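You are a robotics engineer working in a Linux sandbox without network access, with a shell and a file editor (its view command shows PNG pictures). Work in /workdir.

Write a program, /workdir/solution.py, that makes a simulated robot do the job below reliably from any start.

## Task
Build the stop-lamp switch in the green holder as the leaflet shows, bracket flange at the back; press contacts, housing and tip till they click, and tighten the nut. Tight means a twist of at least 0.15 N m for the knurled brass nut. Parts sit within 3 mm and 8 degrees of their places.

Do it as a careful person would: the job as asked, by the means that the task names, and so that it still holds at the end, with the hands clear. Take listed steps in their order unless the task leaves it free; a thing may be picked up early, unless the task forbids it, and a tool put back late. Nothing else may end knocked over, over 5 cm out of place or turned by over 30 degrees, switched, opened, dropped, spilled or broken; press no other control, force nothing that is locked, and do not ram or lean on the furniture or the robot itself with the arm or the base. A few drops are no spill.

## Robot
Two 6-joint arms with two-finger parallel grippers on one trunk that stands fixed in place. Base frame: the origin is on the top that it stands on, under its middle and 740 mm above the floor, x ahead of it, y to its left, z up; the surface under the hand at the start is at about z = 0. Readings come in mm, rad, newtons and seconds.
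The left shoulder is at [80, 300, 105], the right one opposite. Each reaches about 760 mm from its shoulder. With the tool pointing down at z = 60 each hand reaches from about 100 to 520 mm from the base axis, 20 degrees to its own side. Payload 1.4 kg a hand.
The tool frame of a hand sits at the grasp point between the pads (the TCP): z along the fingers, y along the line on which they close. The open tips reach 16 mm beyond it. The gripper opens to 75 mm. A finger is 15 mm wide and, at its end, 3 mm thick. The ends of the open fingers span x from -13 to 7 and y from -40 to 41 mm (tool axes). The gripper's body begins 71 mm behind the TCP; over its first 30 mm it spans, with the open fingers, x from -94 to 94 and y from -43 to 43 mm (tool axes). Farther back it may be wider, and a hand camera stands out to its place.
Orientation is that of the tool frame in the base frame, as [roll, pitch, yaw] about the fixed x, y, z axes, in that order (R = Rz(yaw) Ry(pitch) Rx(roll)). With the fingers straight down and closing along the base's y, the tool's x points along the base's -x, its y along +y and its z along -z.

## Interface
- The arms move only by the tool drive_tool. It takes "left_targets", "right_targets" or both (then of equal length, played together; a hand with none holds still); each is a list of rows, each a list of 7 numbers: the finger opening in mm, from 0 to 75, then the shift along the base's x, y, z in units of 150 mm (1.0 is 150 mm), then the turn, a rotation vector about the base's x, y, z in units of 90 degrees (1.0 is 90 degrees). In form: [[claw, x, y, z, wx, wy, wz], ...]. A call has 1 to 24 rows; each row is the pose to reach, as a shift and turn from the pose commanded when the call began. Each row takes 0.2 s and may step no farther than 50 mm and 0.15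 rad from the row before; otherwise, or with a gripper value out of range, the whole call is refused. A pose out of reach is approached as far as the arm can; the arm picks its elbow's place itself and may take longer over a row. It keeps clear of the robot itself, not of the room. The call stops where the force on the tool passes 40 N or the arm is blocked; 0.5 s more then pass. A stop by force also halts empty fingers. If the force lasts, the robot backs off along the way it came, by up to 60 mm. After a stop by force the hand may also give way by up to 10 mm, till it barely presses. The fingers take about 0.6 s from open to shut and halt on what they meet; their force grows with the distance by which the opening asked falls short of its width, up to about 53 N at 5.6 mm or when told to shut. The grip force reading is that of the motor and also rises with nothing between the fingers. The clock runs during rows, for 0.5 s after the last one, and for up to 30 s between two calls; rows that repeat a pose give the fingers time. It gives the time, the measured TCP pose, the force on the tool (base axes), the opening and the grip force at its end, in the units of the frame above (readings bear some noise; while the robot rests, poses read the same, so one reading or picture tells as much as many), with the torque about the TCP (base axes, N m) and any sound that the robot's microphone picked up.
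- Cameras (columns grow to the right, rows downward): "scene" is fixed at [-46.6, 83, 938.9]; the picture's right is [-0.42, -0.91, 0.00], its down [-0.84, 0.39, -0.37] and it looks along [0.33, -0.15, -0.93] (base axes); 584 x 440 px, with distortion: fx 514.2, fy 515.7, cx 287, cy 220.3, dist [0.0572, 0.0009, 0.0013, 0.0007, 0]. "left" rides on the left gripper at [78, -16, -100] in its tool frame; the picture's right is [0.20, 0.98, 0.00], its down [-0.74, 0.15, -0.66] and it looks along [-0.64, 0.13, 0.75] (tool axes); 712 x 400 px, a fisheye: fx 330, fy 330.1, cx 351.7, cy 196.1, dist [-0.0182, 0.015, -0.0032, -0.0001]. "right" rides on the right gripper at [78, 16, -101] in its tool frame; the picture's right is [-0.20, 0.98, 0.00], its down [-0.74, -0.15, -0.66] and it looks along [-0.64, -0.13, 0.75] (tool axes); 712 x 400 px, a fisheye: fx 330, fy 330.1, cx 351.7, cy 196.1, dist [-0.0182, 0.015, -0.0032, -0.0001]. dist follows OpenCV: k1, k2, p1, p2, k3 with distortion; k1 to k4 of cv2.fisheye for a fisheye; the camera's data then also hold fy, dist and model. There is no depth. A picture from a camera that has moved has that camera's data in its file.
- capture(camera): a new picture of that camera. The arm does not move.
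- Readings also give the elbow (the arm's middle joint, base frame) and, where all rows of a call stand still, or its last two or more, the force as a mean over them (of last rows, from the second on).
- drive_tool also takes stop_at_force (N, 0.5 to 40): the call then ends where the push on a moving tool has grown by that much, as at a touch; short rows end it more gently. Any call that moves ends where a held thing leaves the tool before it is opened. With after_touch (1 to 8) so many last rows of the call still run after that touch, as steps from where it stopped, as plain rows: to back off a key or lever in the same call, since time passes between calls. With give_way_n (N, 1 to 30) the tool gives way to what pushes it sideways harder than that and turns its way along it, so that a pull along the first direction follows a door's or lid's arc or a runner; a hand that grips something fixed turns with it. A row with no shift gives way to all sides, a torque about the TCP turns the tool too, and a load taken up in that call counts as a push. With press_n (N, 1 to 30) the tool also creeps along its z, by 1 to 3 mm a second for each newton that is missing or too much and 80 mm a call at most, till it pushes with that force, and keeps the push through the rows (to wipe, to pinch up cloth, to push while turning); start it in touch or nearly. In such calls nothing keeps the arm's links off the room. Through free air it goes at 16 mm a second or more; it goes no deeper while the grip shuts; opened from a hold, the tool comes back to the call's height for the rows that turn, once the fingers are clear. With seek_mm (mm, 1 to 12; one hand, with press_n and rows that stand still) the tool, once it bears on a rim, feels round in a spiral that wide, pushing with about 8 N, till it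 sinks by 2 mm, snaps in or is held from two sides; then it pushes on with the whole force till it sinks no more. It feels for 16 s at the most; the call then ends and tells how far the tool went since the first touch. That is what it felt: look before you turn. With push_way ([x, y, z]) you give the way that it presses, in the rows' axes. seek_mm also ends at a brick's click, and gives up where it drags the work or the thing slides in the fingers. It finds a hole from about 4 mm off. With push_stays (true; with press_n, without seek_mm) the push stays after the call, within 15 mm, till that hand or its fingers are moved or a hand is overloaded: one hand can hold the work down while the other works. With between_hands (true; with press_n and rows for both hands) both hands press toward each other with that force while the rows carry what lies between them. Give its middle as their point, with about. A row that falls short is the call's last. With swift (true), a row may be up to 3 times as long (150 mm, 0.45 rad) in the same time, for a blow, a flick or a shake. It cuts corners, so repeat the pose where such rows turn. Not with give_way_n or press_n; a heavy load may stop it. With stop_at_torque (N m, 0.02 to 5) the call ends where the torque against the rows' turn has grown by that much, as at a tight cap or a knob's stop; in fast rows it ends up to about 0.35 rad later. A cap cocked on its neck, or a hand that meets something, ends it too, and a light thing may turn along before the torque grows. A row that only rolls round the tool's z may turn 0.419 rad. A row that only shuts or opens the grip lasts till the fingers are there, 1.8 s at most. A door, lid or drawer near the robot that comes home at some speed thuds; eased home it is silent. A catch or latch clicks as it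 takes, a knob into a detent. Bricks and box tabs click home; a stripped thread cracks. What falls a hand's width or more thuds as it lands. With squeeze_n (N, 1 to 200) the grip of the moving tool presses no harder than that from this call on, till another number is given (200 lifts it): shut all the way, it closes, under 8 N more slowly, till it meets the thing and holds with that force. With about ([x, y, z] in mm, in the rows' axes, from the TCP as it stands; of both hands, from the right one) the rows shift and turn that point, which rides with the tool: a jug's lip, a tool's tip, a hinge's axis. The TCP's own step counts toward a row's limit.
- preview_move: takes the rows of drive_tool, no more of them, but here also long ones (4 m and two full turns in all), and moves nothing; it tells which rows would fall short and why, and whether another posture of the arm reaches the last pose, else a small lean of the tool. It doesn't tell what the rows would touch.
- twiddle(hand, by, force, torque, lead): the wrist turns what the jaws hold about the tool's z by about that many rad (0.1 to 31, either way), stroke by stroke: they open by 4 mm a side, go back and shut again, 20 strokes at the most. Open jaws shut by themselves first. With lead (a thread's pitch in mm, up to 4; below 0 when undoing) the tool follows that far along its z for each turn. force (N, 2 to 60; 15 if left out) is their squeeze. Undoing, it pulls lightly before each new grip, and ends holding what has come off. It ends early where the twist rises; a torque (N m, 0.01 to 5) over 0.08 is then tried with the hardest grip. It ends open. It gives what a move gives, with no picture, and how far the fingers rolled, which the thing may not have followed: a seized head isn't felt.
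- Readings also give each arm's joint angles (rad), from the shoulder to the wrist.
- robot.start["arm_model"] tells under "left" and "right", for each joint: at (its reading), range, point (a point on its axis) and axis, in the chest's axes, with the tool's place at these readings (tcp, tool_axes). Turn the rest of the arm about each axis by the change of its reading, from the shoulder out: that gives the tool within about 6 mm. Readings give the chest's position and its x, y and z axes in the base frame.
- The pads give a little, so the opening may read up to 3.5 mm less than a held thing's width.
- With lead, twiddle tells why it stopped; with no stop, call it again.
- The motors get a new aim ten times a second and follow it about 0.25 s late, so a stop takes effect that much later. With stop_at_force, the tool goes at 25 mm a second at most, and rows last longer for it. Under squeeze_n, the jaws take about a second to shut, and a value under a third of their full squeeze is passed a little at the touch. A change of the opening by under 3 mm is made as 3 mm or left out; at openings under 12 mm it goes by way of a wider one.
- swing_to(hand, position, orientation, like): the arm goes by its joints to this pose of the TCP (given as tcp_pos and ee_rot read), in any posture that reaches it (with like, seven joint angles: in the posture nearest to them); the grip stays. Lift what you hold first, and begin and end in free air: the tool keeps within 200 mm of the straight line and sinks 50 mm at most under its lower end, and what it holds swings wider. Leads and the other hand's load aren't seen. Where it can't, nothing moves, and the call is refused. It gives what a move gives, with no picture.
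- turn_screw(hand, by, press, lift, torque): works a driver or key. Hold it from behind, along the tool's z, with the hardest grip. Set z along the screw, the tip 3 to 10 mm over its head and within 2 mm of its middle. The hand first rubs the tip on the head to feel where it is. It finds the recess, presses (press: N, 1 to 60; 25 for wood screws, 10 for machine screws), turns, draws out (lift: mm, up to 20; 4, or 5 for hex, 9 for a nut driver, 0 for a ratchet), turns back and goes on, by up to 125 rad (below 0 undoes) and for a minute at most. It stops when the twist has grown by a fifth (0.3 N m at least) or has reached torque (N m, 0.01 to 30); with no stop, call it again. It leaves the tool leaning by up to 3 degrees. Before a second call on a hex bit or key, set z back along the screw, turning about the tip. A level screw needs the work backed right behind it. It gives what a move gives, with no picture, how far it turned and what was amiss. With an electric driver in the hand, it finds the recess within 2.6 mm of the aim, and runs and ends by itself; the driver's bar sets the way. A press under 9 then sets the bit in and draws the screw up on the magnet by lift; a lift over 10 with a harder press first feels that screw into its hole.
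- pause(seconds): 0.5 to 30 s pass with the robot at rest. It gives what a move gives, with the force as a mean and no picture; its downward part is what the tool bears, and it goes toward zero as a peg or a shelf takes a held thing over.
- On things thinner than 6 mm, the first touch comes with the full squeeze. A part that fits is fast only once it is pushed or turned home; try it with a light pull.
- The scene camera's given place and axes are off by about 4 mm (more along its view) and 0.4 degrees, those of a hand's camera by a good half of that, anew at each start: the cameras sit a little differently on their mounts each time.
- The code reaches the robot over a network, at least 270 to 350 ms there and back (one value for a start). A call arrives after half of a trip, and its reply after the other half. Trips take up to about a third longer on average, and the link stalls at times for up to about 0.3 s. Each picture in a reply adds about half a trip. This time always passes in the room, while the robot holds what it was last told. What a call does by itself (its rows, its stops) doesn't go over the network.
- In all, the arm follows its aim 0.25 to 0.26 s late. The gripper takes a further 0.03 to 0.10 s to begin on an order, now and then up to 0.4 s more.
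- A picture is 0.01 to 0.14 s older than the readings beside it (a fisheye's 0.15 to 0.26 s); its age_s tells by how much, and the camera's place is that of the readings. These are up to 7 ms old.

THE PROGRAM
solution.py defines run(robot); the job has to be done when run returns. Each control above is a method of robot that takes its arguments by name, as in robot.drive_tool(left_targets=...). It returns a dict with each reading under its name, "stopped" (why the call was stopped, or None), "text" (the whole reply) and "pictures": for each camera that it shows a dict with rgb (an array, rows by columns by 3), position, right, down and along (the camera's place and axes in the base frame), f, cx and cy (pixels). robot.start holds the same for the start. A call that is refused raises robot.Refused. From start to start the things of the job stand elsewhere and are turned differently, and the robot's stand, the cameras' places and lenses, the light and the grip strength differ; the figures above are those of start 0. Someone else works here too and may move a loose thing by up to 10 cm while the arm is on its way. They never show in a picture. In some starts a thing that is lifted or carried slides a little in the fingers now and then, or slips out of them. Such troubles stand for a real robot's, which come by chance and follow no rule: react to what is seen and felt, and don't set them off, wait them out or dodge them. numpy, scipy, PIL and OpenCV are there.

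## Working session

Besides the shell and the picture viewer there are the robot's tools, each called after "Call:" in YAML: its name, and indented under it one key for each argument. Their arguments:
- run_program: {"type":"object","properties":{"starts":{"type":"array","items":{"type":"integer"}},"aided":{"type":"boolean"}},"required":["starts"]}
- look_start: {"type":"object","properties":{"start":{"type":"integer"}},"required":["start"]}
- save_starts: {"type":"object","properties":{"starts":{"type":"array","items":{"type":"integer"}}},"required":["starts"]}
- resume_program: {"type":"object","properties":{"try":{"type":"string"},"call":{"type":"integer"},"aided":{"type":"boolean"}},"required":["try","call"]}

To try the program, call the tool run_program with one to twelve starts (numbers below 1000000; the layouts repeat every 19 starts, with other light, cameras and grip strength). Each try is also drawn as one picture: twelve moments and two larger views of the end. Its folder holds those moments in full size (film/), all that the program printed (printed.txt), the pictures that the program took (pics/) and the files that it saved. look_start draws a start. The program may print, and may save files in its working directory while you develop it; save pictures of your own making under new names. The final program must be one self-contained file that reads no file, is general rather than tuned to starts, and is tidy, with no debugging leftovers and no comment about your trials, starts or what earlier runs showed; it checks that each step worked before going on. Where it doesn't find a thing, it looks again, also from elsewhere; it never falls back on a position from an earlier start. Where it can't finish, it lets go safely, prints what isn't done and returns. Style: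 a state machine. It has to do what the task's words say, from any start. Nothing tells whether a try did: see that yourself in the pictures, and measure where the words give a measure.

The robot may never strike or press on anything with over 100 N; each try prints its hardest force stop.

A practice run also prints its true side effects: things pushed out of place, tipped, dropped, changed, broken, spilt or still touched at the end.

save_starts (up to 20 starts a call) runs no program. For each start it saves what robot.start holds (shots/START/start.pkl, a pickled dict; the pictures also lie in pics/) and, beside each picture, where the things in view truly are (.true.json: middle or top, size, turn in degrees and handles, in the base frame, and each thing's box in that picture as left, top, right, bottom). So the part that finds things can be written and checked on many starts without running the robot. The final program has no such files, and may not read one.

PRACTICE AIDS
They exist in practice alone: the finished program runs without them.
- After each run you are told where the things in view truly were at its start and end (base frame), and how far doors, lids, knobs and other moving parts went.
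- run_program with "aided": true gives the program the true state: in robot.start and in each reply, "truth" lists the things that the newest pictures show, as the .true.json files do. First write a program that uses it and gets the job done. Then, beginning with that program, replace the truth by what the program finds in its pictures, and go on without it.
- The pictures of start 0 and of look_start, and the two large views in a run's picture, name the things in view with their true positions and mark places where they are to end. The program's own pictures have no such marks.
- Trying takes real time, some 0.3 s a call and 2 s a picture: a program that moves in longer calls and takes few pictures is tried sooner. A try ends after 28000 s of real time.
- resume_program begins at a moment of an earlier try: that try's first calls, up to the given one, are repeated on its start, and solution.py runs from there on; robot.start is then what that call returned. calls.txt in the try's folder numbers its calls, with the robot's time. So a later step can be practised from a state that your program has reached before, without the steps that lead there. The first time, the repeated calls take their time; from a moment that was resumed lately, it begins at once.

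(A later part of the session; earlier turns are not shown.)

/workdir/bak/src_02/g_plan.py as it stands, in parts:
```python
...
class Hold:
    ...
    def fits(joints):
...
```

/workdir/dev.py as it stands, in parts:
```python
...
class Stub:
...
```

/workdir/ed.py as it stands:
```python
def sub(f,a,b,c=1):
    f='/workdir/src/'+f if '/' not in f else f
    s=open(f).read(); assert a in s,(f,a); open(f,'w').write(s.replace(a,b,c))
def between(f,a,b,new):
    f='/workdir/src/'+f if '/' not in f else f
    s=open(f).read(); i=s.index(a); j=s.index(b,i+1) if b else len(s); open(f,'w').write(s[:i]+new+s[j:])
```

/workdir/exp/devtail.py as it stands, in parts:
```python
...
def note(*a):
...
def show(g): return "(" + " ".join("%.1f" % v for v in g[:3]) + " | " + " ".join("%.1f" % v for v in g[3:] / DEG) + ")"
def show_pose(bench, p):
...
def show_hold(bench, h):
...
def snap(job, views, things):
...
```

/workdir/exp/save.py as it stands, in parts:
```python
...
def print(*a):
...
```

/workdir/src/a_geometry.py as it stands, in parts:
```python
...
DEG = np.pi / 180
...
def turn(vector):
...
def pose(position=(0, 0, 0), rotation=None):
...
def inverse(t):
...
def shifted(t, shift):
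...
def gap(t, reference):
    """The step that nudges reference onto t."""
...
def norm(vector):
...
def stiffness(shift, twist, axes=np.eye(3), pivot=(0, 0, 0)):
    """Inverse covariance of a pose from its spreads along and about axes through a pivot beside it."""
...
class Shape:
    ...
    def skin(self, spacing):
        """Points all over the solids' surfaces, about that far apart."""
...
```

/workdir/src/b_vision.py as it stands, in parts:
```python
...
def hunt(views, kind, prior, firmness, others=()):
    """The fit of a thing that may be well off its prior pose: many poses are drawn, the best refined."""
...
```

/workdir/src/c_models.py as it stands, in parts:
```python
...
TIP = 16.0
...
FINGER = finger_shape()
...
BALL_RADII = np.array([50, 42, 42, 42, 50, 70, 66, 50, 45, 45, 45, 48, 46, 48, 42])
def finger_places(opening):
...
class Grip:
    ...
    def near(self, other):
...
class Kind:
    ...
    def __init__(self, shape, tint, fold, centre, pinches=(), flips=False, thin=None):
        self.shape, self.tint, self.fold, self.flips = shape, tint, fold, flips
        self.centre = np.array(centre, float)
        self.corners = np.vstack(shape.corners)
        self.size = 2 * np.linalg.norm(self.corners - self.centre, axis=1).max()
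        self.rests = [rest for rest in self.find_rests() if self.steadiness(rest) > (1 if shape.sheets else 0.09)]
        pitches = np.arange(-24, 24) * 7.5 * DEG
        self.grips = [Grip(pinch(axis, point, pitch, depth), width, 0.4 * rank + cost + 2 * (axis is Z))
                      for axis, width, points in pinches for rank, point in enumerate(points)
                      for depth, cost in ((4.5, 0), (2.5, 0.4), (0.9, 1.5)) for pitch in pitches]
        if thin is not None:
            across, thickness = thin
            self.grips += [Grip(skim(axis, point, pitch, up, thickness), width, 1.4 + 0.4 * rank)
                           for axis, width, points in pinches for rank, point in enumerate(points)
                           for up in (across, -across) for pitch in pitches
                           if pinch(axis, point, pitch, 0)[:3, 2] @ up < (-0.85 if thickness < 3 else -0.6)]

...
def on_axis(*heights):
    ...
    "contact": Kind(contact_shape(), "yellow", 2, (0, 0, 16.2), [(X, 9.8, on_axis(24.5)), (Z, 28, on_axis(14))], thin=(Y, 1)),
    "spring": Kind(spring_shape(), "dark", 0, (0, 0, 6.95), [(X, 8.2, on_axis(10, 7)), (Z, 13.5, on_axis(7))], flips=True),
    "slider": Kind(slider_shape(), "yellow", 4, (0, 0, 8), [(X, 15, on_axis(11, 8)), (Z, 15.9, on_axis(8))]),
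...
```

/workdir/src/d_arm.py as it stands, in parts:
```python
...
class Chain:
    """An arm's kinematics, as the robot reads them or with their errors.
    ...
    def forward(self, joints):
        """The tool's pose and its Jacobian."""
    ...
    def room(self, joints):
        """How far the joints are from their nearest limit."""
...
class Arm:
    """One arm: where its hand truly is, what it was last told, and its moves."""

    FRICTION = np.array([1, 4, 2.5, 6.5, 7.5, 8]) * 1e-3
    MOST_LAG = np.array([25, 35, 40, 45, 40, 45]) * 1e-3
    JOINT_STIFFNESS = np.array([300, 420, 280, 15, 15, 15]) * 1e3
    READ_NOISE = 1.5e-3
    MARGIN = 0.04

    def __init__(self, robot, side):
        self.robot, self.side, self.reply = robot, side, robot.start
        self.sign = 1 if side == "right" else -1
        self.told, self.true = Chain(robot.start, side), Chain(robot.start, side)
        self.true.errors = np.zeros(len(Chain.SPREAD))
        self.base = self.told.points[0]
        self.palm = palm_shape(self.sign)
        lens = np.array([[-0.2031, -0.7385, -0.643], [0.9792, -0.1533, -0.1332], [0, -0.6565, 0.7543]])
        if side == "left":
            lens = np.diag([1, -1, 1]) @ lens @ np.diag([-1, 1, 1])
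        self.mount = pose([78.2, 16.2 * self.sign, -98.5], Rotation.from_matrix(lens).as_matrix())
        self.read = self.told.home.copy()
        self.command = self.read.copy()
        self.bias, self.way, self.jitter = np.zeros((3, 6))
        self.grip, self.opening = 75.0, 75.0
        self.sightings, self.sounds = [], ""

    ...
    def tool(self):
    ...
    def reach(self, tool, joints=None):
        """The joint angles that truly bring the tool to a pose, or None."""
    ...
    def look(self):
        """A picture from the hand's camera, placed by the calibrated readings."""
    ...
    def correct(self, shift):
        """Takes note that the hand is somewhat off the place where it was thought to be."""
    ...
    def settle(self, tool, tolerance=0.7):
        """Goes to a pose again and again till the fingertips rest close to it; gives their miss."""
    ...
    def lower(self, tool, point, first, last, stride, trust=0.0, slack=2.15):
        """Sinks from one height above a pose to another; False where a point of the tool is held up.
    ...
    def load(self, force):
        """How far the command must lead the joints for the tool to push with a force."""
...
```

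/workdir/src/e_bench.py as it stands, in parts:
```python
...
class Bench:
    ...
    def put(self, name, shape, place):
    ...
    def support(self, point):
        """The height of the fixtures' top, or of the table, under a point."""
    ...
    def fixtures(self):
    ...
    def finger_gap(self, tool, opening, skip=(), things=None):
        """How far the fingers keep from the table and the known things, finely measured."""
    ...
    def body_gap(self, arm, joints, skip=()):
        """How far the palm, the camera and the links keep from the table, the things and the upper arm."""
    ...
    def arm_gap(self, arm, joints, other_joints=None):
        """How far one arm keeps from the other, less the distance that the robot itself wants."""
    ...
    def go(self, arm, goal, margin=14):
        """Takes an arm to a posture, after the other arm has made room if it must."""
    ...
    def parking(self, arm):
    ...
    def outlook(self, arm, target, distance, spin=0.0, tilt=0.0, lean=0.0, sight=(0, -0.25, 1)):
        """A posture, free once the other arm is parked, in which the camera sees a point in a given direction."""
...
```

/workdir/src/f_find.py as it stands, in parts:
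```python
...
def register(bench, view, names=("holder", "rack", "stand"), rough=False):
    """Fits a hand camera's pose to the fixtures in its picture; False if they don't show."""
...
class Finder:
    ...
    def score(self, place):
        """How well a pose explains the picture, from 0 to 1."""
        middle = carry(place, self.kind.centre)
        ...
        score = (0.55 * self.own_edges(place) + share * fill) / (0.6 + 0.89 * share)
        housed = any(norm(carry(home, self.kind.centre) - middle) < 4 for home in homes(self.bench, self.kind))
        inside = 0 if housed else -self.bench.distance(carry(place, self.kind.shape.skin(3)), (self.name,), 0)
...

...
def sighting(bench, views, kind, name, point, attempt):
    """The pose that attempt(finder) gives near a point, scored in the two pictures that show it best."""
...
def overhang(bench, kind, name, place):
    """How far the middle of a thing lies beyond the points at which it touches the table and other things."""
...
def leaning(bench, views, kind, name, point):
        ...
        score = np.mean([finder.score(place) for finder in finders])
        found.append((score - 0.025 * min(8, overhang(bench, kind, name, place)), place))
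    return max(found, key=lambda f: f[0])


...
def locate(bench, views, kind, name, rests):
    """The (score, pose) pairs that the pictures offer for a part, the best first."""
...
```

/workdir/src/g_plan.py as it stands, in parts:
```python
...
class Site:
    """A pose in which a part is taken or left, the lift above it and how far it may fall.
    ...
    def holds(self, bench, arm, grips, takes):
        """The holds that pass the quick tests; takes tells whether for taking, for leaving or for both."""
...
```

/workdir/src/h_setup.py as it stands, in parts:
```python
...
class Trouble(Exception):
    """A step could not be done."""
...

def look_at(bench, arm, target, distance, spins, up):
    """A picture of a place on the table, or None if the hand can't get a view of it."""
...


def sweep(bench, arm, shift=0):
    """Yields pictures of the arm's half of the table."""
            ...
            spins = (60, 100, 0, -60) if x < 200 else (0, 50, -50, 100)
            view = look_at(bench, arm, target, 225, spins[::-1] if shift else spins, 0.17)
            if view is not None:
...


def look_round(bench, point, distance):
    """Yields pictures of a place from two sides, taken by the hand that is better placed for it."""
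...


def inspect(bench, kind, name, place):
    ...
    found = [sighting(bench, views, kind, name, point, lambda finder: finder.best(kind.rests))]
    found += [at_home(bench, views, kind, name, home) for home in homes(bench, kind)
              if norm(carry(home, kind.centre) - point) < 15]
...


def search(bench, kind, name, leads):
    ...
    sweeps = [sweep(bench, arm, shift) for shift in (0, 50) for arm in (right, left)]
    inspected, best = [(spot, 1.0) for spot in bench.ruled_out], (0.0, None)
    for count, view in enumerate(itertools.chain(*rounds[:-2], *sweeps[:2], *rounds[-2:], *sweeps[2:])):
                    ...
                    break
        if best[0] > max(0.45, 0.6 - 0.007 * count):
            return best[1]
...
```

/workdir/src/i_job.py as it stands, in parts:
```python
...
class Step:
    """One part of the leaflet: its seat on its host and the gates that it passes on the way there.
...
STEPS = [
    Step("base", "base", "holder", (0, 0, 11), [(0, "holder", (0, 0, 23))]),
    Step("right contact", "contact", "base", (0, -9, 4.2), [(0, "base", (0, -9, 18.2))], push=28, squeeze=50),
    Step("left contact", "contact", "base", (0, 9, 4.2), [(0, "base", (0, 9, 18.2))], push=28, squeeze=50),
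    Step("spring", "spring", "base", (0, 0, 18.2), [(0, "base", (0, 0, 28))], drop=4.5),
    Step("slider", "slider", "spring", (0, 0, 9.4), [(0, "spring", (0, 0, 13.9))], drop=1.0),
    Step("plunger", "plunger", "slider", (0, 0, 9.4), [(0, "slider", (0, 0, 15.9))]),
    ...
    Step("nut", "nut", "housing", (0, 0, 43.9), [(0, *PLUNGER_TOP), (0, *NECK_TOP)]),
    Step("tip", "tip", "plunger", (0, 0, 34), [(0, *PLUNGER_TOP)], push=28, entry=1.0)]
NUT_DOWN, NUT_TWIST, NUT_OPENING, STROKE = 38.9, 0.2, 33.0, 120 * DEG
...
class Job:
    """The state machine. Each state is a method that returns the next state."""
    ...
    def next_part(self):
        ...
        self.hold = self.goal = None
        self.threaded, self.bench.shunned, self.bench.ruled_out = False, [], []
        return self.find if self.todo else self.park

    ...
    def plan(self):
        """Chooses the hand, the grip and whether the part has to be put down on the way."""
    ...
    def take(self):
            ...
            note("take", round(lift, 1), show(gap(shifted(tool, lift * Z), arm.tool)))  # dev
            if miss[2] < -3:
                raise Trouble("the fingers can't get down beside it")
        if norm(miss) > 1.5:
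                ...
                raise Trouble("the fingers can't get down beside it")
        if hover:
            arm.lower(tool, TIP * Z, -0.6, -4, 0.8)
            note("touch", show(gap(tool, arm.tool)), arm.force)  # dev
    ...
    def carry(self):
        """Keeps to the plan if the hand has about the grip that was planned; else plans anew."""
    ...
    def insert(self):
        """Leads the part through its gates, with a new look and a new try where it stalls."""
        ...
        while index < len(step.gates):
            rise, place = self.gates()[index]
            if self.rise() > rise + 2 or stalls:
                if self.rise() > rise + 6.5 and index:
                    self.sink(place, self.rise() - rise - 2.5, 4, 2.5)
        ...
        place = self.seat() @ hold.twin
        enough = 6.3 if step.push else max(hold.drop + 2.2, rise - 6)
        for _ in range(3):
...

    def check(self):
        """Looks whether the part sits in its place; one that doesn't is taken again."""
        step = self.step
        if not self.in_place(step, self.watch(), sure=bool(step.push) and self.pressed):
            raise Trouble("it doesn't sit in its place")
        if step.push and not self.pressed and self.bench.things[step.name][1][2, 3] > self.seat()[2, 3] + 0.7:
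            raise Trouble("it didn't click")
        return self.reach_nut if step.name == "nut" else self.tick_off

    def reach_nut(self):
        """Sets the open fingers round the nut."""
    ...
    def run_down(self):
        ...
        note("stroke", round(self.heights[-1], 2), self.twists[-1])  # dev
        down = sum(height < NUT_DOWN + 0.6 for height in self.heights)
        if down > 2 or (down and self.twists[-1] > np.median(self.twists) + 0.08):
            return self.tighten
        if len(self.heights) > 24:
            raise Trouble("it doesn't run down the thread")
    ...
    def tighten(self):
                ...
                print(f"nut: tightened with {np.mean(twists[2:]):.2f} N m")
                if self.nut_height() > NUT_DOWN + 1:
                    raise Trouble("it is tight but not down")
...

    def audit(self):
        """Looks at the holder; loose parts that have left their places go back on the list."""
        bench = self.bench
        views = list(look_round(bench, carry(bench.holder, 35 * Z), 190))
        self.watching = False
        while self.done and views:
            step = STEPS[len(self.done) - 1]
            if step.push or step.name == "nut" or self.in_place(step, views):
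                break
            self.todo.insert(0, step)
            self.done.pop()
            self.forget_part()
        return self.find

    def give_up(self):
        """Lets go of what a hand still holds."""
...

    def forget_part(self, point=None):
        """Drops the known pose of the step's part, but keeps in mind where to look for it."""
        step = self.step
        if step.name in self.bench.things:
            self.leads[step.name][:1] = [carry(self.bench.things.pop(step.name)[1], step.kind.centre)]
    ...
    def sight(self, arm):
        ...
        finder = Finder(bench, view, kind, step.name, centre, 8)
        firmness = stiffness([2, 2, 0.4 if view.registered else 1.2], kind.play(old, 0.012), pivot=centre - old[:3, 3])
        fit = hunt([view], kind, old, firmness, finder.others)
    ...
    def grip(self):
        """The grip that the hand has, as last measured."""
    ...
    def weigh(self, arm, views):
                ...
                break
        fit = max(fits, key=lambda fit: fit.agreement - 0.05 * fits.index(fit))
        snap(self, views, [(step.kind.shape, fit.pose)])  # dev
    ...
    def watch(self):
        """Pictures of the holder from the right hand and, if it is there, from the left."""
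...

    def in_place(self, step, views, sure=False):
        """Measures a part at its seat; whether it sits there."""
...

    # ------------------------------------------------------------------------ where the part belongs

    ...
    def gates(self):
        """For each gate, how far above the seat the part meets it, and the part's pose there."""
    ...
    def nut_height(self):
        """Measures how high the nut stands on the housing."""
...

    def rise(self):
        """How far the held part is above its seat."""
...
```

```bash
cd /workdir && cat > p.py <<'E'
from ed import *
# finder
sub('f_find.py','carry(home, self.kind.centre) - middle) < 4 for','carry(home, self.kind.centre) - middle) < 9 for')
sub('f_find.py','0.025 * min(8, overhang(bench, kind, name, place))','0.025 * overhang(bench, kind, name, place)')
# elbow
sub('d_arm.py','''        self.true.errors = np.zeros(len(Chain.SPREAD))
''','''        self.true.errors = np.zeros(len(Chain.SPREAD))
        self.true.limits[2, 0] = self.LEAST_BEND
''')
sub('d_arm.py','''    MARGIN = 0.04
''','''    MARGIN = 0.04
    LEAST_BEND = 0.7
''')
# spring grip
sub('c_models.py','[(X, 8.2, on_axis(10, 7)), (Z, 13.5','[(X, 8.2, on_axis(13.7, 10, 7)), (Z, 13.5')
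sub('c_models.py','''        if thin is not None:
            across''','''        if thin is None:
            self.grips = [grip for grip in self.grips if carry(inverse(grip.pose), self.corners)[:, 2].min() < TIP - 3.3]
        else:
            across''')
# search
between('h_setup.py','def look_at','def sweep','''def look_at(bench, arm, target, distance, spins, sights):
    """A picture of a place on the table, or None if the hand can't get a view of it."""
    for sight, spin in itertools.product(sights, spins):
        goal = bench.outlook(arm, target, distance, spin * DEG * arm.sign, sight=sight)
        if goal is not None and bench.go(arm, goal):
            view = bench.look(arm)
            register(bench, view)
            return view
    return None


''')
sub('h_setup.py','spins[::-1] if shift else spins, 0.17)','spins[::-1] if shift else spins, [(0, -0.17, 1)])')
between('h_setup.py','def look_round','    found += [at_home','''def look_round(bench, point, distance, turned=0):
    """Yields pictures of a place from two sides, taken by the hand that is better placed for it."""
    arms = sorted((bench.right, bench.left), key=lambda arm: norm(point - arm.base) - 90 * arm.sign)
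    for side in (1, -1):
        spins = side * np.roll((45, 80, 15, 120), -turned)
        for sights, arm in itertools.product(([(0, -0.3, 1)], [(0.55, -0.1, 1), (-0.55, -0.1, 1)]), arms):
            view = look_at(bench, arm, point, distance, spins, sights)
            if view is not None:
                yield view
                break


def inspect(bench, kind, name, place, view, turned):
    """Looks closely at what may be a part in a view, however it lies; its score and its pose."""
    point = carry(place, kind.centre)
    views = (list(look_round(bench, point, 185, turned)) + [view])[:2]
    found = [sighting(bench, views, kind, name, point, lambda finder: finder.best(kind.rests))]
''')
between('h_setup.py','    inspected, best =','        if best[0] > max(0.45','''    inspected, best = 9 * bench.ruled_out, (0.0, None)
    for count, view in enumerate(itertools.chain(*rounds[:-2], *sweeps[:2], *rounds[-2:], *sweeps[2:])):
        for score, place in locate(bench, [view], kind, name, kind.rests)[:3]:
            centre = carry(place, kind.centre)
            expected = any(norm(centre - lead) < 15 for lead in leads[:1])
            visits = sum(norm(centre - other) < 12 for other in inspected)
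            if score > (0.56 + 0.06 * visits if visits else 0.28 if expected else 0.42):
                inspected.append(centre)
                score, place = inspect(bench, kind, name, place, view, visits)
                best = max(best, (score + 0.08 * expected, place), key=lambda found: found[0])
                if best[0] > 0.6:
                    break
''')
# job
f='i_job.py'
sub(f,'''Step("slider", "slider", "spring", (0, 0, 9.4), [(0, "spring", (0, 0, 13.9))], drop=1.0)''','''Step("slider", "slider", "base", (0, 0, 27.6), [(0, "base", (0, 0, 32.1))], drop=1.0)''')
sub(f,'push=28, entry=1.0)]','push=28, entry=0.2)]')
between(f,'''            if miss[2] < -3:
''','''        if hover:
''','''            if miss[2] < -3 and self.headroom(arm.tool) > 6:
                raise Trouble("the fingers can't get down beside it")
        if norm(miss) > 1.5:
            miss = self.dip(shifted(tool, hover * Z))
        lowest = shifted(tool, (1 - self.headroom(tool)) * Z)
        if miss[2] < -1.5 or (self.tries >= 1 and not hover and bench.finger_gap(lowest, hold.opening) > 0.5):
            self.feel_ground(lowest)
            miss = self.dip(shifted(tool, hover * Z))
        if miss[2] < -1.5 or norm(miss) > 3:
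            raise Trouble("the fingers can't get down beside it")
''')
sub(f,'''    def rise(self):''','''    def dip(self, tool):
        """Comes down to a pose once more; gives the miss."""
        self.hold.arm.settle(shifted(tool, 4 * Z), 1.5)
        return self.hold.arm.settle(tool)

    def headroom(self, tool):
        """How high the open fingers are above what the part lies on."""
        ends = np.vstack([carry(tool @ place, FINGER.corners[0]) for place in finger_places(self.hold.opening)])
        return ends[:, 2].min() - self.bench.support(carry(self.hold.place, self.step.kind.centre))

    def feel_ground(self, lowest):
        """Learns how far the part truly is from the camera by a touch on what it lies on."""
        arm = self.hold.arm
        if not arm.lower(lowest, TIP * Z, min(5, arm.tool[2, 3] - lowest[2, 3] - 2), -7, 1.2, slack=3.2):
            ray = carry(self.hold.place, self.step.kind.centre) - carry(arm.tool, arm.mount[:3, 3])
            note("ground", self.headroom(arm.tool), arm.force)  # dev
            if self.headroom(arm.tool) < 6.5:
                arm.correct(ray / -ray[2] * (self.headroom(arm.tool) + 0.2))

    def rise(self):''')
sub(f,'''        firmness = stiffness([2, 2, 0.4 if view.registered else 1.2], kind''','''        remote = min(norm(centre - place[:3, 3]) for _, place in bench.fixtures()) if view.registered else np.inf
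        firmness = stiffness([2, 2, np.clip(0.009 * remote, 0.4, 1.4)], kind''')
sub(f,'''        fit = max(fits, key=lambda fit: fit.agreement - 0.05 * fits.index(fit))''','''        most = max(1, *(fit.count for fit in fits))
        fit = max(fits, key=lambda fit: fit.agreement * (fit.count / most) ** 0.3 - 0.06 * fits.index(fit))''')
sub(f,'''                rise, place = self.gates()[index]
            depth''','''                rise, place = self.gates()[index]
                place = shifted(place, 0.7 * (stalls > 1) * turn(Z * (2.1 * stalls + self.jams)) @ X)
            depth''')
sub(f,'''enough = 6.3 if step.push else''','''enough = max(6.3, 7.7 - step.entry) if step.push else''')
between(f,'''        step = self.step
        if not self.in_place''','''        if step.push and not self.pressed and''','''        step = self.step
        if not self.in_place(step, self.watch(), sure=bool(step.push) and self.pressed):
            if not self.in_place(step, self.look_at_holder()):
                raise Trouble("it doesn't sit in its place")
''')
sub(f,'''        down = sum(height < NUT_DOWN + 0.6 for height in self.heights)
''','''        down = sum(height < NUT_DOWN + 0.6 for height in self.heights)
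        if len(self.heights) > 11 and np.mean(self.heights[-7:-3]) - 0.5 < np.mean(self.heights[-3:]) < NUT_DOWN + 2.2:
            down = 3
''')
sub(f,'self.nut_height() > NUT_DOWN + 1:','self.nut_height() > NUT_DOWN + 2.5:')
between(f,'    def audit','    def give_up','''    def audit(self):
        """Looks at the holder: the part may be in it, and loose parts that have left it go back on the list."""
        views = self.look_at_holder()
        if self.hold and self.hold.site.final and self.in_place(self.step, views, least=0.5):
            return self.check
        while self.done and views and self.step.name not in self.bench.things:
            step = STEPS[len(self.done) - 1]
            if step.push or step.name == "nut" or self.in_place(step, views):
                break
            self.todo.insert(0, step)
            self.done.pop()
        return self.find

''')
between(f,'    def in_place','    # ------------------------------------------------------------------------ where','''    def look_at_holder(self):
        self.watching = False
        return list(look_round(self.bench, carry(self.bench.holder, 35 * Z), 190, int(self.tries)))

    def in_place(self, step, views, sure=False, least=0.35):
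        """Measures a part at its seat; whether it sits there. It stays known if it shows just above."""
        bench, seat = self.bench, self.seat(step)
        firmness = stiffness([1, 1, 2.5], [0.05, 0.05, 0.05 if step.kind.fold else 0.002])
        bench.things.pop(step.name, None)
        self.leads[step.name][:0] = [] if self.leads[step.name] else [seat[:3, 3]]
        for rise in (0, 6):
            fit = hunt(views, step.kind, shifted(seat, rise * Z), firmness, bench.near(seat[:3, 3], 60, (step.name,)))
            note("check", step.name, round(fit.agreement, 2), round(fit.colour, 2), fit.count, show(gap(fit.pose, seat)), show_pose(bench, fit.pose))  # dev
            snap(self, views, [(step.kind.shape, fit.pose)])  # dev
            off = np.abs(gap(fit.pose, seat))
            sits = fit.agreement > least and fit.colour > 0.3 and norm(off[:2]) < 2.5 and off[2] < 3 and off[3:].max() < 9 * DEG
            if sits or sure or (fit.agreement > 0.55 and fit.colour > 0.4):
                bench.put(step.name, step.kind.shape, seat if sure and not sits else fit.pose)
                return sits or sure
        return False

''')
E
python3 p.py && sed -n '/def recover/,/def give_up/p' src/i_job.py
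```

```text
    def recover(self):
        """Gets the hands clear and goes on from what is then known."""
        bench = self.bench
        if not self.surveyed:
            for arm in (bench.right, bench.left):
                arm.travel([bench.parking(arm)])
            return self.set_up
        arm = self.hold.arm if self.hold else bench.right
        if self.hold and not self.threaded:
            bench.shunned.append(self.hold.tool)
        if arm.side in bench.held and self.gripping(arm):
            if self.withdraw(arm):
                self.jams += 1
                self.goal = self.goal if self.jams < 2 else None
                return self.carry
            if self.hold.site.final and self.rise() < 2:
                return self.release
        if arm.side in bench.held:
            self.forget_part(carry(self.part(), self.step.kind.centre))
            del bench.held[arm.side]
        arm.set_grip(max(arm.grip, arm.opening + 5, self.hold.opening if self.hold else 0))
        self.withdraw(arm)
        if self.threaded:
            return self.reach_nut
        self.forget_part()
        return self.audit

    def audit(self):
        """Looks at the holder: the part may be in it, and loose parts that have left it go back on the list."""
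        views = self.look_at_holder()
        if self.hold and self.hold.site.final and self.in_place(self.step, views, least=0.5):
            return self.check
        while self.done and views and self.step.name not in self.bench.things:
            step = STEPS[len(self.done) - 1]
            if step.push or step.name == "nut" or self.in_place(step, views):
                break
            self.todo.insert(0, step)
            self.done.pop()
        return self.find

    def give_up(self):
```

```bash
cd /workdir && cat > p.py <<'E'
from ed import *
f='i_job.py'
between(f,'    def check','    def reach_nut','''    def check(self):
        """Looks whether the part sits in its place, from two more sides if that isn't clear."""
        step = self.step
        if not (self.in_place(step, self.watch(), sure=self.clicked) or self.in_place(step, self.look_at_holder())):
            raise Trouble("it doesn't sit in its place")
        return self.reach_nut if step.name == "nut" else self.tick_off

''')
s=open('src/i_job.py').read().replace('self.pressed','self.clicked');open('src/i_job.py','w').write(s)
sub(f,'''        self.threaded, self.bench.shunned, self.bench.ruled_out = False, [], []
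''','''        self.threaded = self.clicked = False
        self.bench.shunned, self.bench.ruled_out = [], []
''')
sub(f,'''        if self.hold and self.hold.site.final and self.in_place(self.step, views, least=0.5):
            return self.check
''','''        if self.hold and self.in_place(self.step, views, least=0.5, sure=self.clicked):
            return self.reach_nut if self.step.name == "nut" else self.tick_off
''')
sub(f,'''        bench.things.pop(step.name, None)
        self.leads[step.name][:0] = [] if self.leads[step.name] else [seat[:3, 3]]
''','''        self.forget_part(step=step)
''')
sub(f,'''            sits = fit.agreement > least and fit.colour > 0.3 and norm(off[:2]) < 2.5 and off[2] < 3 and off[3:].max() < 9 * DEG
''','''            near = norm(off[:2]) < 2.5 and off[2] < (1.5 if step.push else 3) and off[3:].max() < 9 * DEG
            sits = near and fit.agreement > least and fit.colour > 0.3
''')
sub(f,'''    def forget_part(self, point=None):
        """Drops the known pose of the step's part, but keeps in mind where to look for it."""
        step = self.step
''','''    def forget_part(self, point=None, step=None):
        """Drops the known pose of a step's part, but keeps in mind where to look for it."""
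        step = step or self.step
''')
E
python3 p.py && cat > t4.py <<'E'
from dev import *
import dev
L=[]
def nt(*a):
    if a[0]=='check': L.append(a[2:6])
Job.in_place.__globals__['note']=nt
for r in ['025_start32','025_start35','025_start36','025_start37','025_start40','025_start47','025_start34']:
  for f in sorted(glob.glob(f'runs/{r}/snap/*_audit.pkl')+glob.glob(f'runs/{r}/snap/*_check.pkl')):
    d=load(f,Stub());n=int(f.split('/')[-1][:4])
    ck=[c for c in sorted(glob.glob(f'runs/{r}/ck/*_find.pkl')) if int(c.split('/')[-1][:4])>=n]
    if not ck: continue
    job=load(ck[0],Stub())['job'];L.clear()
    ok=job.in_place(job.step,d['views'],least=0.5)
    if max(l[0] for l in L)>0.42: print(r[4:],f[-22:],job.step.name,ok,job.step.name in job.bench.things,L)
E
time python3 t4.py
```

```text
start35 ap/0108_base_check.pkl right contact False False [(0.51, 0.26, 78, '(-0.5 -1.2 -2.4 | 5.8 -1.0 0.1)'), (0.39, 0.28, 86, '(-0.5 -1.5 -0.8 | 7.0 -1.5 0.0)')]
start35 rightcontact_check.pkl left contact False False [(0.34, 0.0, 75, '(-0.1 -0.1 0.1 | 0.5 -0.4 0.3)'), (0.43, 0.0, 82, '(-0.6 -2.4 3.7 | 9.5 -1.9 -0.1)')]
start35 _leftcontact_check.pkl spring False False [(0.55, 0.04, 95, '(-2.4 -2.7 0.3 | 4.0 -2.8 0.0)'), (0.5, 0.05, 135, '(-2.2 -2.3 5.4 | 3.8 -2.1 -0.0)')]
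start35 0380_housing_check.pkl bracket False False [(0.5, 0.0, 36, '(-0.1 -0.0 -1.7 | 0.9 0.7 -0.4)'), (0.33, 0.0, 169, '(-0.7 0.5 0.3 | 0.9 -2.1 0.4)')]
start35 nap/0521_nut_check.pkl tip False False [(0.43, 0.06, 154, '(0.1 1.2 -2.1 | -1.5 -0.1 0.0)'), (0.45, 0.06, 154, '(0.1 1.3 -2.1 | -2.8 -0.2 -0.0)')]
start36 ap/0137_base_check.pkl right contact False False [(0.59, 0.03, 37, '(-0.2 -0.1 -9.6 | 0.4 -0.1 -0.8)'), (0.38, 0.02, 158, '(-1.0 2.0 15.7 | -5.9 -1.3 -0.8)')]
start36 rightcontact_check.pkl left contact False False [(0.56, 0.0, 70, '(-0.6 -1.0 -1.5 | 4.4 -1.1 -0.2)'), (0.56, 0.0, 74, '(-0.5 -1.0 -1.3 | 4.7 -1.2 -0.5)')]
start36 _leftcontact_check.pkl spring False False [(0.43, 0.04, 107, '(-0.1 -0.2 -0.3 | 0.2 -0.0 -0.0)'), (0.42, 0.01, 118, '(-0.3 0.6 1.4 | -0.9 -2.7 0.0)')]
start36 /0618_washer_check.pkl nut False False [(0.49, 0.08, 125, '(-0.5 1.5 -12.5 | -4.8 -0.2 0.0)'), (0.39, 0.09, 207, '(-0.4 2.4 -3.8 | -5.2 0.3 -0.0)')]
start37 ap/0339_base_check.pkl right contact False False [(0.5, 0.0, 45, '(-0.0 -0.5 -6.8 | 2.6 -0.0 -0.3)'), (0.21, 0.0, 154, '(-0.9 1.8 14.7 | -6.6 -2.0 -0.4)')]
start37 _leftcontact_check.pkl spring False False [(0.52, 0.04, 111, '(-2.5 -2.5 0.4 | 3.1 -2.2 0.0)'), (0.44, 0.06, 127, '(-2.4 -2.0 5.9 | 2.8 -2.0 -0.0)')]
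start40 rightcontact_check.pkl left contact False False [(0.51, 0.0, 77, '(-0.5 -1.9 0.8 | 6.3 -1.7 -0.2)'), (0.49, 0.02, 79, '(-0.6 -2.0 1.8 | 7.2 -1.7 -0.3)')]
start40 _leftcontact_check.pkl spring False False [(0.47, 0.04, 91, '(-2.2 -2.9 0.1 | 4.6 -2.9 0.0)'), (0.41, 0.05, 132, '(-1.8 -1.7 4.2 | 3.0 -2.7 0.0)')]
start40 /0283_spring_check.pkl slider False False [(0.45, 0.25, 275, '(1.5 1.5 -9.4 | -2.3 1.4 -0.8)'), (0.31, 0.26, 338, '(1.6 -0.1 -3.9 | -0.3 0.5 0.1)')]
start40 nap/0666_nut_check.pkl tip False False [(0.47, 0.0, 155, '(0.7 -0.8 -4.3 | -1.2 0.1 -0.0)'), (0.48, 0.01, 155, '(0.7 -0.7 -4.2 | -1.4 0.4 -0.0)')]
start47 rightcontact_check.pkl left contact False False [(0.56, 0.01, 73, '(-0.5 -1.6 0.7 | 6.0 -1.7 0.4)'), (0.56, 0.01, 73, '(-0.5 -1.5 0.9 | 6.1 -1.7 0.2)')]
start47 _leftcontact_check.pkl spring False False [(0.52, 0.02, 125, '(-1.6 0.2 7.3 | -0.2 -0.2 0.0)'), (0.62, 0.0, 122, '(-1.6 -0.3 13.1 | 1.5 -0.5 0.0)')]
start34 ap/0106_base_check.pkl right contact False False [(0.49, 0.03, 47, '(-0.0 -0.7 -5.9 | 3.5 -0.1 -0.6)'), (0.31, 0.01, 162, '(-0.7 1.4 16.5 | -3.3 -2.7 -0.8)')]
start34 rightcontact_check.pkl left contact False False [(0.58, 0.0, 81, '(-0.3 -1.7 0.5 | 6.4 -0.8 -0.0)'), (0.35, 0.0, 113, '(-0.3 0.1 6.6 | -1.2 -1.1 -0.4)')]
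start34 /0805_washer_check.pkl nut False False [(0.57, 0.08, 135, '(-1.1 1.2 -12.2 | -5.1 -0.2 0.0)'), (0.35, 0.07, 217, '(-0.2 1.8 -3.8 | -4.7 -0.2 -0.0)')]
start34 nap/0832_nut_audit.pkl nut False False [(0.53, 0.02, 129, '(-0.7 -0.5 -12.0 | -0.0 -1.1 -0.0)'), (0.27, 0.24, 242, '(-1.6 -0.5 -1.6 | -0.8 -3.0 0.0)')]
real	0m21.317s
user	0m20.102s
sys	0m1.202s
```

```bash
cd /workdir && cat > p.py <<'E'
from ed import *
f='i_job.py'
sub(f,'least=0.5, sure','least=0.42, sure')
sub(f,'least=0.35):','least=0.3):')
sub(f,'fit.agreement > least and fit.colour > 0.3','fit.agreement > 0.35 and fit.colour > least')
sub(f,'fit.agreement > 0.55 and fit.colour > 0.4)','fit.agreement > 0.55 and fit.colour > 0.45)')
E
python3 p.py && cat > t4.py <<'E'
from dev import *
def J(r,pat,i=0):
    job=load(sorted(glob.glob(f'runs/{r}/ck/*{pat}.pkl'))[i],Stub())['job']
    for a in (job.bench.left,job.bench.right): a.true.limits=a.true.limits.copy();a.true.limits[2,0]=0.7
    return job
for r,p in(('025_start47','housing_plan'),('025_start42','spring_plan'),('025_start34','spring_plan'),('025_start35','spring_plan')):
    job=J(r,p);t=time.time();job.plan();print(r,p,round(time.time()-t,1))
    h=job.hold;q=h.arm.reach(h.tool);print('   ',q,job.bench.body_gap(h.arm,q,(job.step.name,)))
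E
python3 t4.py; cat mc.py
```

```text
way 10.6 10272 157 {left <-158.5 -171.7 0.0 t0 y-52> c2.3 lean37 cl38 w34 o43 d0.0 tip[ 3.4  0.  21.9]} {left <-166.1 0.6 -0.0 t0 y0> c8.2 lean38 cl90 w34 o39 d0.0 tip[ 3.4  0.  21.9]} {right <-166.1 0.6 -0.0 t0 y-180> c0.0 lean0 cl180 w28 o37 d0.0 tip[ 0.  -0.8 20.5]} {right <0.3 -0.3 24.8 t0 y-180> c0.0 lean0 cl180 w28 o33 d0.0 tip[ 0.  -0.8 20.5]}
025_start47 housing_plan 1.8
    [1.48 0.79 1.15 0.6  1.92 0.47] 14.55574197657809
way 4.3 5444 4 {right <130.6 184.0 -0.2 t0 y135> c1.4 lean30 cl135 w8 o17 d0.0 tip[ 0.  -2.9 10.2]} {right <0.4 -0.3 29.1 t0 y-180> c2.9 lean30 cl-180 w8 o13 d3.0 tip[ 0.  -2.9 10.2]}
025_start42 spring_plan 0.5
    [0.83 0.78 1.15 0.57 1.56 0.04] 26.035568267931804
way 1.7 7610 30 {right <-36.6 52.5 -0.2 t0 y-120> c0.1 lean7 cl-120 w8 o17 d0.0 tip[ 0.  -1.4  9.3]} {right <0.4 0.1 29.1 t0 y180> c1.6 lean8 cl180 w8 o13 d3.0 tip[ 0.  -1.4  9.3]}
025_start34 spring_plan 1.1
    [ 0.98  0.33  1.83  0.92  1.42 -1.62] 28.934990812543802
way 1.4 5751 17 {right <57.5 -49.1 -0.2 t0 y120> c0.0 lean0 cl120 w8 o17 d0.0 tip[ 0.  -0.8  9.2]} {right <0.6 -0.4 29.0 t0 y180> c1.4 lean0 cl-180 w8 o13 d4.5 tip[ 0.  -0.8  9.2]}
025_start35 spring_plan 0.7
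    [ 0.48  0.6   1.46  1.14  1.55 -0.01] 31.920038370794984
"""planner Monte Carlo: mc.py part n [runs]"""
from dev import *
import dev
dev.note=lambda *a: (print("     ",*a) if "-vv" in sys.argv else None)
part=sys.argv[1]; n=int(sys.argv[2]); rng=np.random.default_rng(int(sys.argv[3]) if len(sys.argv)>3 else 0)
cks=[sorted(glob.glob(r+'/ck/*_%s_plan.pkl'%part.replace(' ','')))[:1] for r in sorted(glob.glob('runs/02[14-9]_start*')+glob.glob('runs/0[3-9]*_start*'))]
cks=[c[0] for c in cks if c]
import collections; tally=collections.Counter()
for i in range(n):
    ck=cks[i%len(cks)]; job=load(ck,Stub())['job']; b=job.bench; step=job.step; kind=step.kind
    b.shunned=[]; b.ruled_out=[]; job.leads={s.name:[] for s in STEPS}; src=b.things.pop(step.name)[1][:3,3]
    r=rng.integers(len(kind.rests))
    while True:
        s=rng.uniform(); p=(src*s+b.holder[:3,3]*(1-s)+rng.normal(size=3)*40)*[1,1,0]
        place=pose(p,turn(Z*rng.uniform(0,7)))@kind.rests[r]; sk=carry(place,kind.shape.skin(2))
        if b.distance(sk)>0.3 and b.floor.distance(sk).min()>0: break
    start=place; b.put(step.name,kind.shape,place); gapn=b.distance(sk,(step.name,)); way=[]; t=time.time()
    for k in range(5):
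        try: job.plan()
        except Trouble as e: way.append('FAIL'); break
        way.append('%s%.0f>%.0f%s'%(job.hold.arm.side[0],np.arccos(min(1,-job.hold.tool[2,2]))/DEG,np.arccos(min(1,-job.goal.tool[2,2]))/DEG,'!' if job.goal.site.final else ''))
        if job.goal.site.final: break
        b.put(step.name,kind.shape,(job.goal.site.tips_to or job.goal.site).place); way[-1]+="t"*bool(job.goal.site.tips_to)
    ok=way[-1].endswith('!'); tally[(int(r),len(way) if ok else 'F')]+=1
    if not ok or len(way)>2 or '-v' in sys.argv: print(ck.split('/')[1],'rest',r,show_pose(b,start),'gap%.0f'%gapn,way,'%.0fs'%(time.time()-t))
print(part,[round(float(kind.steadiness(r)),2) for r in kind.rests],sorted(tally.items(),key=str))
```

```bash
cd /workdir && cat > t4.py <<'E'
from dev import *
def J(r,pat,i=0):
    job=load(sorted(glob.glob(f'runs/{r}/ck/*{pat}.pkl'))[i],Stub())['job']
    for a in (job.bench.left,job.bench.right): a.true.limits=a.true.limits.copy();a.true.limits[2,0]=0.7
    return job
job=J('025_start47','housing_plan');b=job.bench;st=job.step;job.plan();h=job.hold
for lift in(0,26,50): print(b.arm_gap(h.arm,h.arm.reach(shifted(h.tool,lift*Z)),b.parking(b.right)))
site=Site('housing',st.kind,b.things['housing'][1],26);print(site.place[:3,3],b.right.base)
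H=site.holds(b,b.right,st.kind.grips,[True]);print(len(H));seen=set()
for h in H:
    if h.attitude in seen: continue
    seen.add(h.attitude);arm=b.right;o=[]
    for lift in (0,26):
        q=arm.reach(shifted(h.tool,lift*Z))
        if q is None: o.append(None);continue
        palm, balls = carry(arm.true.forward(q)[0], arm.palm.skin(18)), arm.balls(q)
        own = cdist(palm, balls[:5]) - BALL_RADII[:5] - 6
        o.append((round(palm[:,2].min()),round(b.room(palm,('housing',))),round(own.min())))
    print(show_hold(b,h),h.tool[:3,2].round(2),o,q)
E
python3 t4.py
```

```text
way 10.6 10272 157 {left <-158.5 -171.7 0.0 t0 y-52> c2.3 lean37 cl38 w34 o43 d0.0 tip[ 3.4  0.  21.9]} {left <-166.1 0.6 -0.0 t0 y0> c8.2 lean38 cl90 w34 o39 d0.0 tip[ 3.4  0.  21.9]} {right <-166.1 0.6 -0.0 t0 y-180> c0.0 lean0 cl180 w28 o37 d0.0 tip[ 0.  -0.8 20.5]} {right <0.3 -0.3 24.8 t0 y-180> c0.0 lean0 cl180 w28 o33 d0.0 tip[ 0.  -0.8 20.5]}
-33.20876788445756
-29.485707810543587
-26.07442650642966
[ 162.6  -248.29    0.  ] [  60.  -300.    64.1]
111
{right <-158.5 -171.7 0.0 t0 y128> c3.5 lean45 cl128 w28 o36 d0.0 tip[ 0.  -3.7 22.4]} [ 0.56  0.44 -0.71] [(26, -38, -45), (52, -35, -43)] [-0.6  -1.28  2.67  1.42  0.83 -1.19]
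{right <-158.5 -171.7 0.0 t0 y128> c2.3 lean38 cl128 w28 o36 d0.0 tip[ 0.  -3.4 21.9]} [ 0.48  0.38 -0.79] [(44, -41, -48), (70, -30, -41)] [ 0.12 -1.3   2.66  1.17  1.24 -0.49]
{right <-158.5 -171.7 0.0 t0 y128> c1.4 lean30 cl128 w28 o36 d0.0 tip[ 0.  -2.9 21.5]} [ 0.39  0.31 -0.87] [(61, -40, -42), (87, -23, -45)] [ 0.35 -1.14  2.62  1.12  1.4  -0.32]
{right <-158.5 -171.7 0.0 t0 y128> c0.8 lean23 cl128 w28 o36 d0.0 tip[ 0.  -2.5 21.1]} [ 0.3   0.24 -0.92] [(78, -32, -41), (104, -6, -37)] [ 0.45 -0.97  2.58  1.11  1.48 -0.24]
{right <-158.5 -171.7 0.0 t0 y128> c0.4 lean15 cl128 w28 o36 d0.0 tip[ 0.  -1.9 20.9]} [ 0.2   0.16 -0.97] [(86, -16, -47), (112, 10, -39)] [ 0.5  -0.8   2.53  1.11  1.51 -0.2 ]
{right <-158.5 -171.7 0.0 t0 y128> c0.1 lean8 cl128 w28 o36 d0.0 tip[ 0.  -1.4 20.6]} [ 0.1   0.08 -0.99] [(90, -1, -46), (116, 25, -40)] [ 0.53 -0.63  2.48  1.13  1.54 -0.17]
{right <-158.5 -171.7 0.0 t0 y128> c0.0 lean0 cl128 w28 o36 d0.0 tip[ 0.  -0.8 20.5]} [-0.  0. -1.] [(92, 12, -40), (118, 38, -34)] [ 0.55 -0.48  2.43  1.15  1.56 -0.15]
{right <-158.5 -171.7 0.0 t0 y128> c0.1 lean7 cl128 w28 o36 d0.0 tip[ 0.  -0.2 20.4]} [-0.1  -0.08 -0.99] [(81, 20, -33), (107, 46, -30)] [ 0.57 -0.32  2.38  1.19  1.57 -0.14]
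{right <-158.5 -171.7 0.0 t0 y128> c0.4 lean15 cl128 w28 o36 d0.0 tip[ 0.   0.4 20.4]} [-0.2  -0.16 -0.97] [(69, 28, -25), (95, 51, -22)] [ 0.58 -0.18  2.32  1.23  1.58 -0.12]
{right <-158.5 -171.7 0.0 t0 y128> c0.8 lean22 cl128 w28 o36 d0.0 tip[ 0.   1.  20.5]} [-0.3  -0.24 -0.92] [(56, 31, -20), (82, 49, -12)] [ 0.59 -0.03  2.27  1.27  1.59 -0.11]
{right <-158.5 -171.7 0.0 t0 y128> c1.4 lean30 cl128 w28 o36 d0.0 tip[ 0.   1.6 20.7]} [-0.39 -0.31 -0.87] [(43, 16, -12), (69, 41, -5)] [ 0.6   0.11  2.22  1.31  1.59 -0.1 ]
{right <-158.5 -171.7 0.0 t0 y128> c2.2 lean37 cl128 w28 o36 d0.0 tip[ 0.   2.1 20.9]} [-0.48 -0.38 -0.79] [(29, -1, -1), (55, 25, -5)] [ 0.6   0.24  2.17  1.36  1.6  -0.09]
{right <-158.5 -171.7 0.0 t0 y128> c3.5 lean45 cl128 w28 o36 d0.0 tip[ 0.   2.6 21.3]} [-0.56 -0.44 -0.71] [(16, -6, 5), (42, 9, -3)] [ 0.6   0.37  2.12  1.41  1.6  -0.08]
{right <-158.5 -171.7 0.0 t0 y128> c1.7 lean23 cl-142 w34 o42 d0.0 tip[ 2.5  0.  21.1]} [-0.24  0.3  -0.92] [None, None] None
{right <-158.5 -171.7 0.0 t0 y128> c0.4 lean15 cl-142 w34 o42 d0.0 tip[ 1.9  0.  20.9]} [-0.16  0.2  -0.97] [(86, 10, -30), (112, 22, -15)] [ 0.5  -0.69  2.49  1.34  1.31 -1.78]
{right <-158.5 -171.7 0.0 t0 y128> c0.1 lean8 cl-142 w34 o42 d0.0 tip[ 1.4  0.  20.6]} [-0.08  0.1  -0.99] [(90, 9, -32), (116, 23, -17)] [ 0.74 -0.71  2.5   1.29  1.44 -1.53]
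{right <-158.5 -171.7 0.0 t0 y128> c0.0 lean0 cl-142 w34 o42 d0.0 tip[ 0.8  0.  20.5]} [-0.  0. -1.] [(92, 9, -31), (118, 20, -18)] [ 0.97 -0.68  2.51  1.27  1.57 -1.3 ]
{right <-158.5 -171.7 0.0 t0 y128> c0.1 lean7 cl-142 w34 o42 d0.0 tip[ 0.2  0.  20.4]} [ 0.08 -0.1  -0.99] [(81, 10, -28), (107, 16, -19)] [ 1.17 -0.61  2.52  1.26  1.68 -1.1 ]
{right <-158.5 -171.7 0.0 t0 y128> c0.4 lean15 cl-142 w34 o42 d0.0 tip[-0.4  0.  20.4]} [ 0.16 -0.2  -0.97] [(69, 9, -28), (95, 12, -18)] [ 1.32 -0.51  2.52  1.25  1.77 -0.93]
{right <-158.5 -171.7 0.0 t0 y128> c0.8 lean22 cl-142 w34 o42 d0.0 tip[-1.   0.  20.5]} [ 0.24 -0.3  -0.92] [(56, 10, -26), (82, 10, -20)] [ 1.44 -0.38  2.52  1.25  1.84 -0.8 ]
{right <-158.5 -171.7 0.0 t0 y128> c1.4 lean30 cl-142 w34 o42 d0.0 tip[-1.6  0.  20.7]} [ 0.31 -0.39 -0.87] [(43, 9, -26), (69, 10, -22)] [ 1.53 -0.24  2.51  1.25  1.89 -0.68]
{right <-158.5 -171.7 0.0 t0 y128> c2.2 lean37 cl-142 w34 o42 d0.0 tip[-2.1  0.  20.9]} [ 0.38 -0.48 -0.79] [(29, 9, -24), (55, 9, -23)] [ 1.59 -0.09  2.5   1.25  1.94 -0.58]
{right <-158.5 -171.7 0.0 t0 y128> c3.2 lean45 cl-142 w34 o42 d0.0 tip[-2.6  0.  21.3]} [ 0.44 -0.56 -0.71] [(16, 4, -19), (42, 11, -23)] [ 1.64  0.07  2.49  1.26  1.97 -0.49]
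{right <-158.5 -171.7 0.0 t0 y-52> c1.6 lean23 cl-52 w28 o36 d0.0 tip[ 0.   1.  20.5]} [ 0.3   0.24 -0.92] [None, None] None
{right <-158.5 -171.7 0.0 t0 y-52> c3.8 lean45 cl-52 w28 o36 d0.0 tip[ 0.   2.6 21.3]} [ 0.56  0.44 -0.71] [(16, -36, -37), (42, -44, -44)] [-2.23 -0.4   2.86  1.43  1.38  0.14]
{right <-158.5 -171.7 0.0 t0 y-52> c3.1 lean37 cl38 w34 o42 d0.0 tip[ 3.4  0.  21.9]} [ 0.38 -0.48 -0.79] [None, None] None
{right <-158.5 -171.7 0.0 t0 y-52> c1.4 lean30 cl38 w34 o42 d0.0 tip[ 2.9  0.  21.5]} [ 0.31 -0.39 -0.87] [(61, 13, -24), (87, 14, -21)] [ 0.99 -0.62  2.5   1.39  2.04  1.89]
{right <-158.5 -171.7 0.0 t0 y-52> c0.8 lean22 cl38 w34 o42 d0.0 tip[ 2.5  0.  21.1]} [ 0.24 -0.3  -0.92] [(78, 12, -25), (104, 12, -24)] [ 0.76 -0.7   2.5   1.33  1.94  1.63]
{right <-158.5 -171.7 0.0 t0 y-52> c0.4 lean15 cl38 w34 o42 d0.0 tip[ 1.9  0.  20.9]} [ 0.16 -0.2  -0.97] [(86, 10, -27), (112, 10, -25)] [ 0.51 -0.72  2.5   1.27  1.81  1.37]
{right <-158.5 -171.7 0.0 t0 y-52> c0.1 lean7 cl38 w34 o42 d0.0 tip[ 1.4  0.  20.6]} [ 0.08 -0.1  -0.99] [(90, 9, -26), (116, 9, -25)] [ 0.28 -0.69  2.5   1.24  1.67  1.14]
{right <-158.5 -171.7 0.0 t0 y-52> c0.0 lean0 cl38 w34 o42 d0.0 tip[ 0.8  0.  20.5]} [-0.  0. -1.] [(92, 10, -27), (118, 10, -24)] [ 0.09 -0.62  2.49  1.23  1.55  0.96]
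{right <-158.5 -171.7 0.0 t0 y-52> c0.1 lean8 cl38 w34 o42 d0.0 tip[ 0.2  0.  20.4]} [-0.08  0.1  -0.99] [(81, 11, -27), (107, 11, -24)] [-0.06 -0.52  2.48  1.23  1.45  0.8 ]
{right <-158.5 -171.7 0.0 t0 y-52> c0.4 lean15 cl38 w34 o42 d0.0 tip[-0.4  0.  20.4]} [-0.16  0.2  -0.97] [(69, 15, -25), (95, 15, -22)] [-0.17 -0.39  2.47  1.23  1.37  0.68]
{right <-158.5 -171.7 0.0 t0 y-52> c0.8 lean23 cl38 w34 o42 d0.0 tip[-1.   0.  20.5]} [-0.24  0.3  -0.92] [(56, 19, -21), (82, 19, -20)] [-0.25 -0.26  2.45  1.24  1.32  0.57]
{right <-158.5 -171.7 0.0 t0 y-52> c1.4 lean30 cl38 w34 o42 d0.0 tip[-1.6  0.  20.7]} [-0.31  0.39 -0.87] [(43, 23, -16), (69, 23, -16)] [-0.32 -0.12  2.43  1.25  1.27  0.48]
{right <-158.5 -171.7 0.0 t0 y-52> c2.3 lean38 cl38 w34 o42 d0.0 tip[-2.1  0.  20.9]} [-0.38  0.48 -0.79] [(29, 26, -10), (55, 28, -12)] [-0.36  0.02  2.4   1.27  1.23  0.4 ]
{right <-158.5 -171.7 0.0 t0 y-52> c3.2 lean45 cl38 w34 o42 d0.0 tip[-2.6  0.  21.3]} [-0.44  0.56 -0.71] [(16, 26, -3), (42, 34, -7)] [-0.4   0.17  2.38  1.29  1.2   0.33]
```

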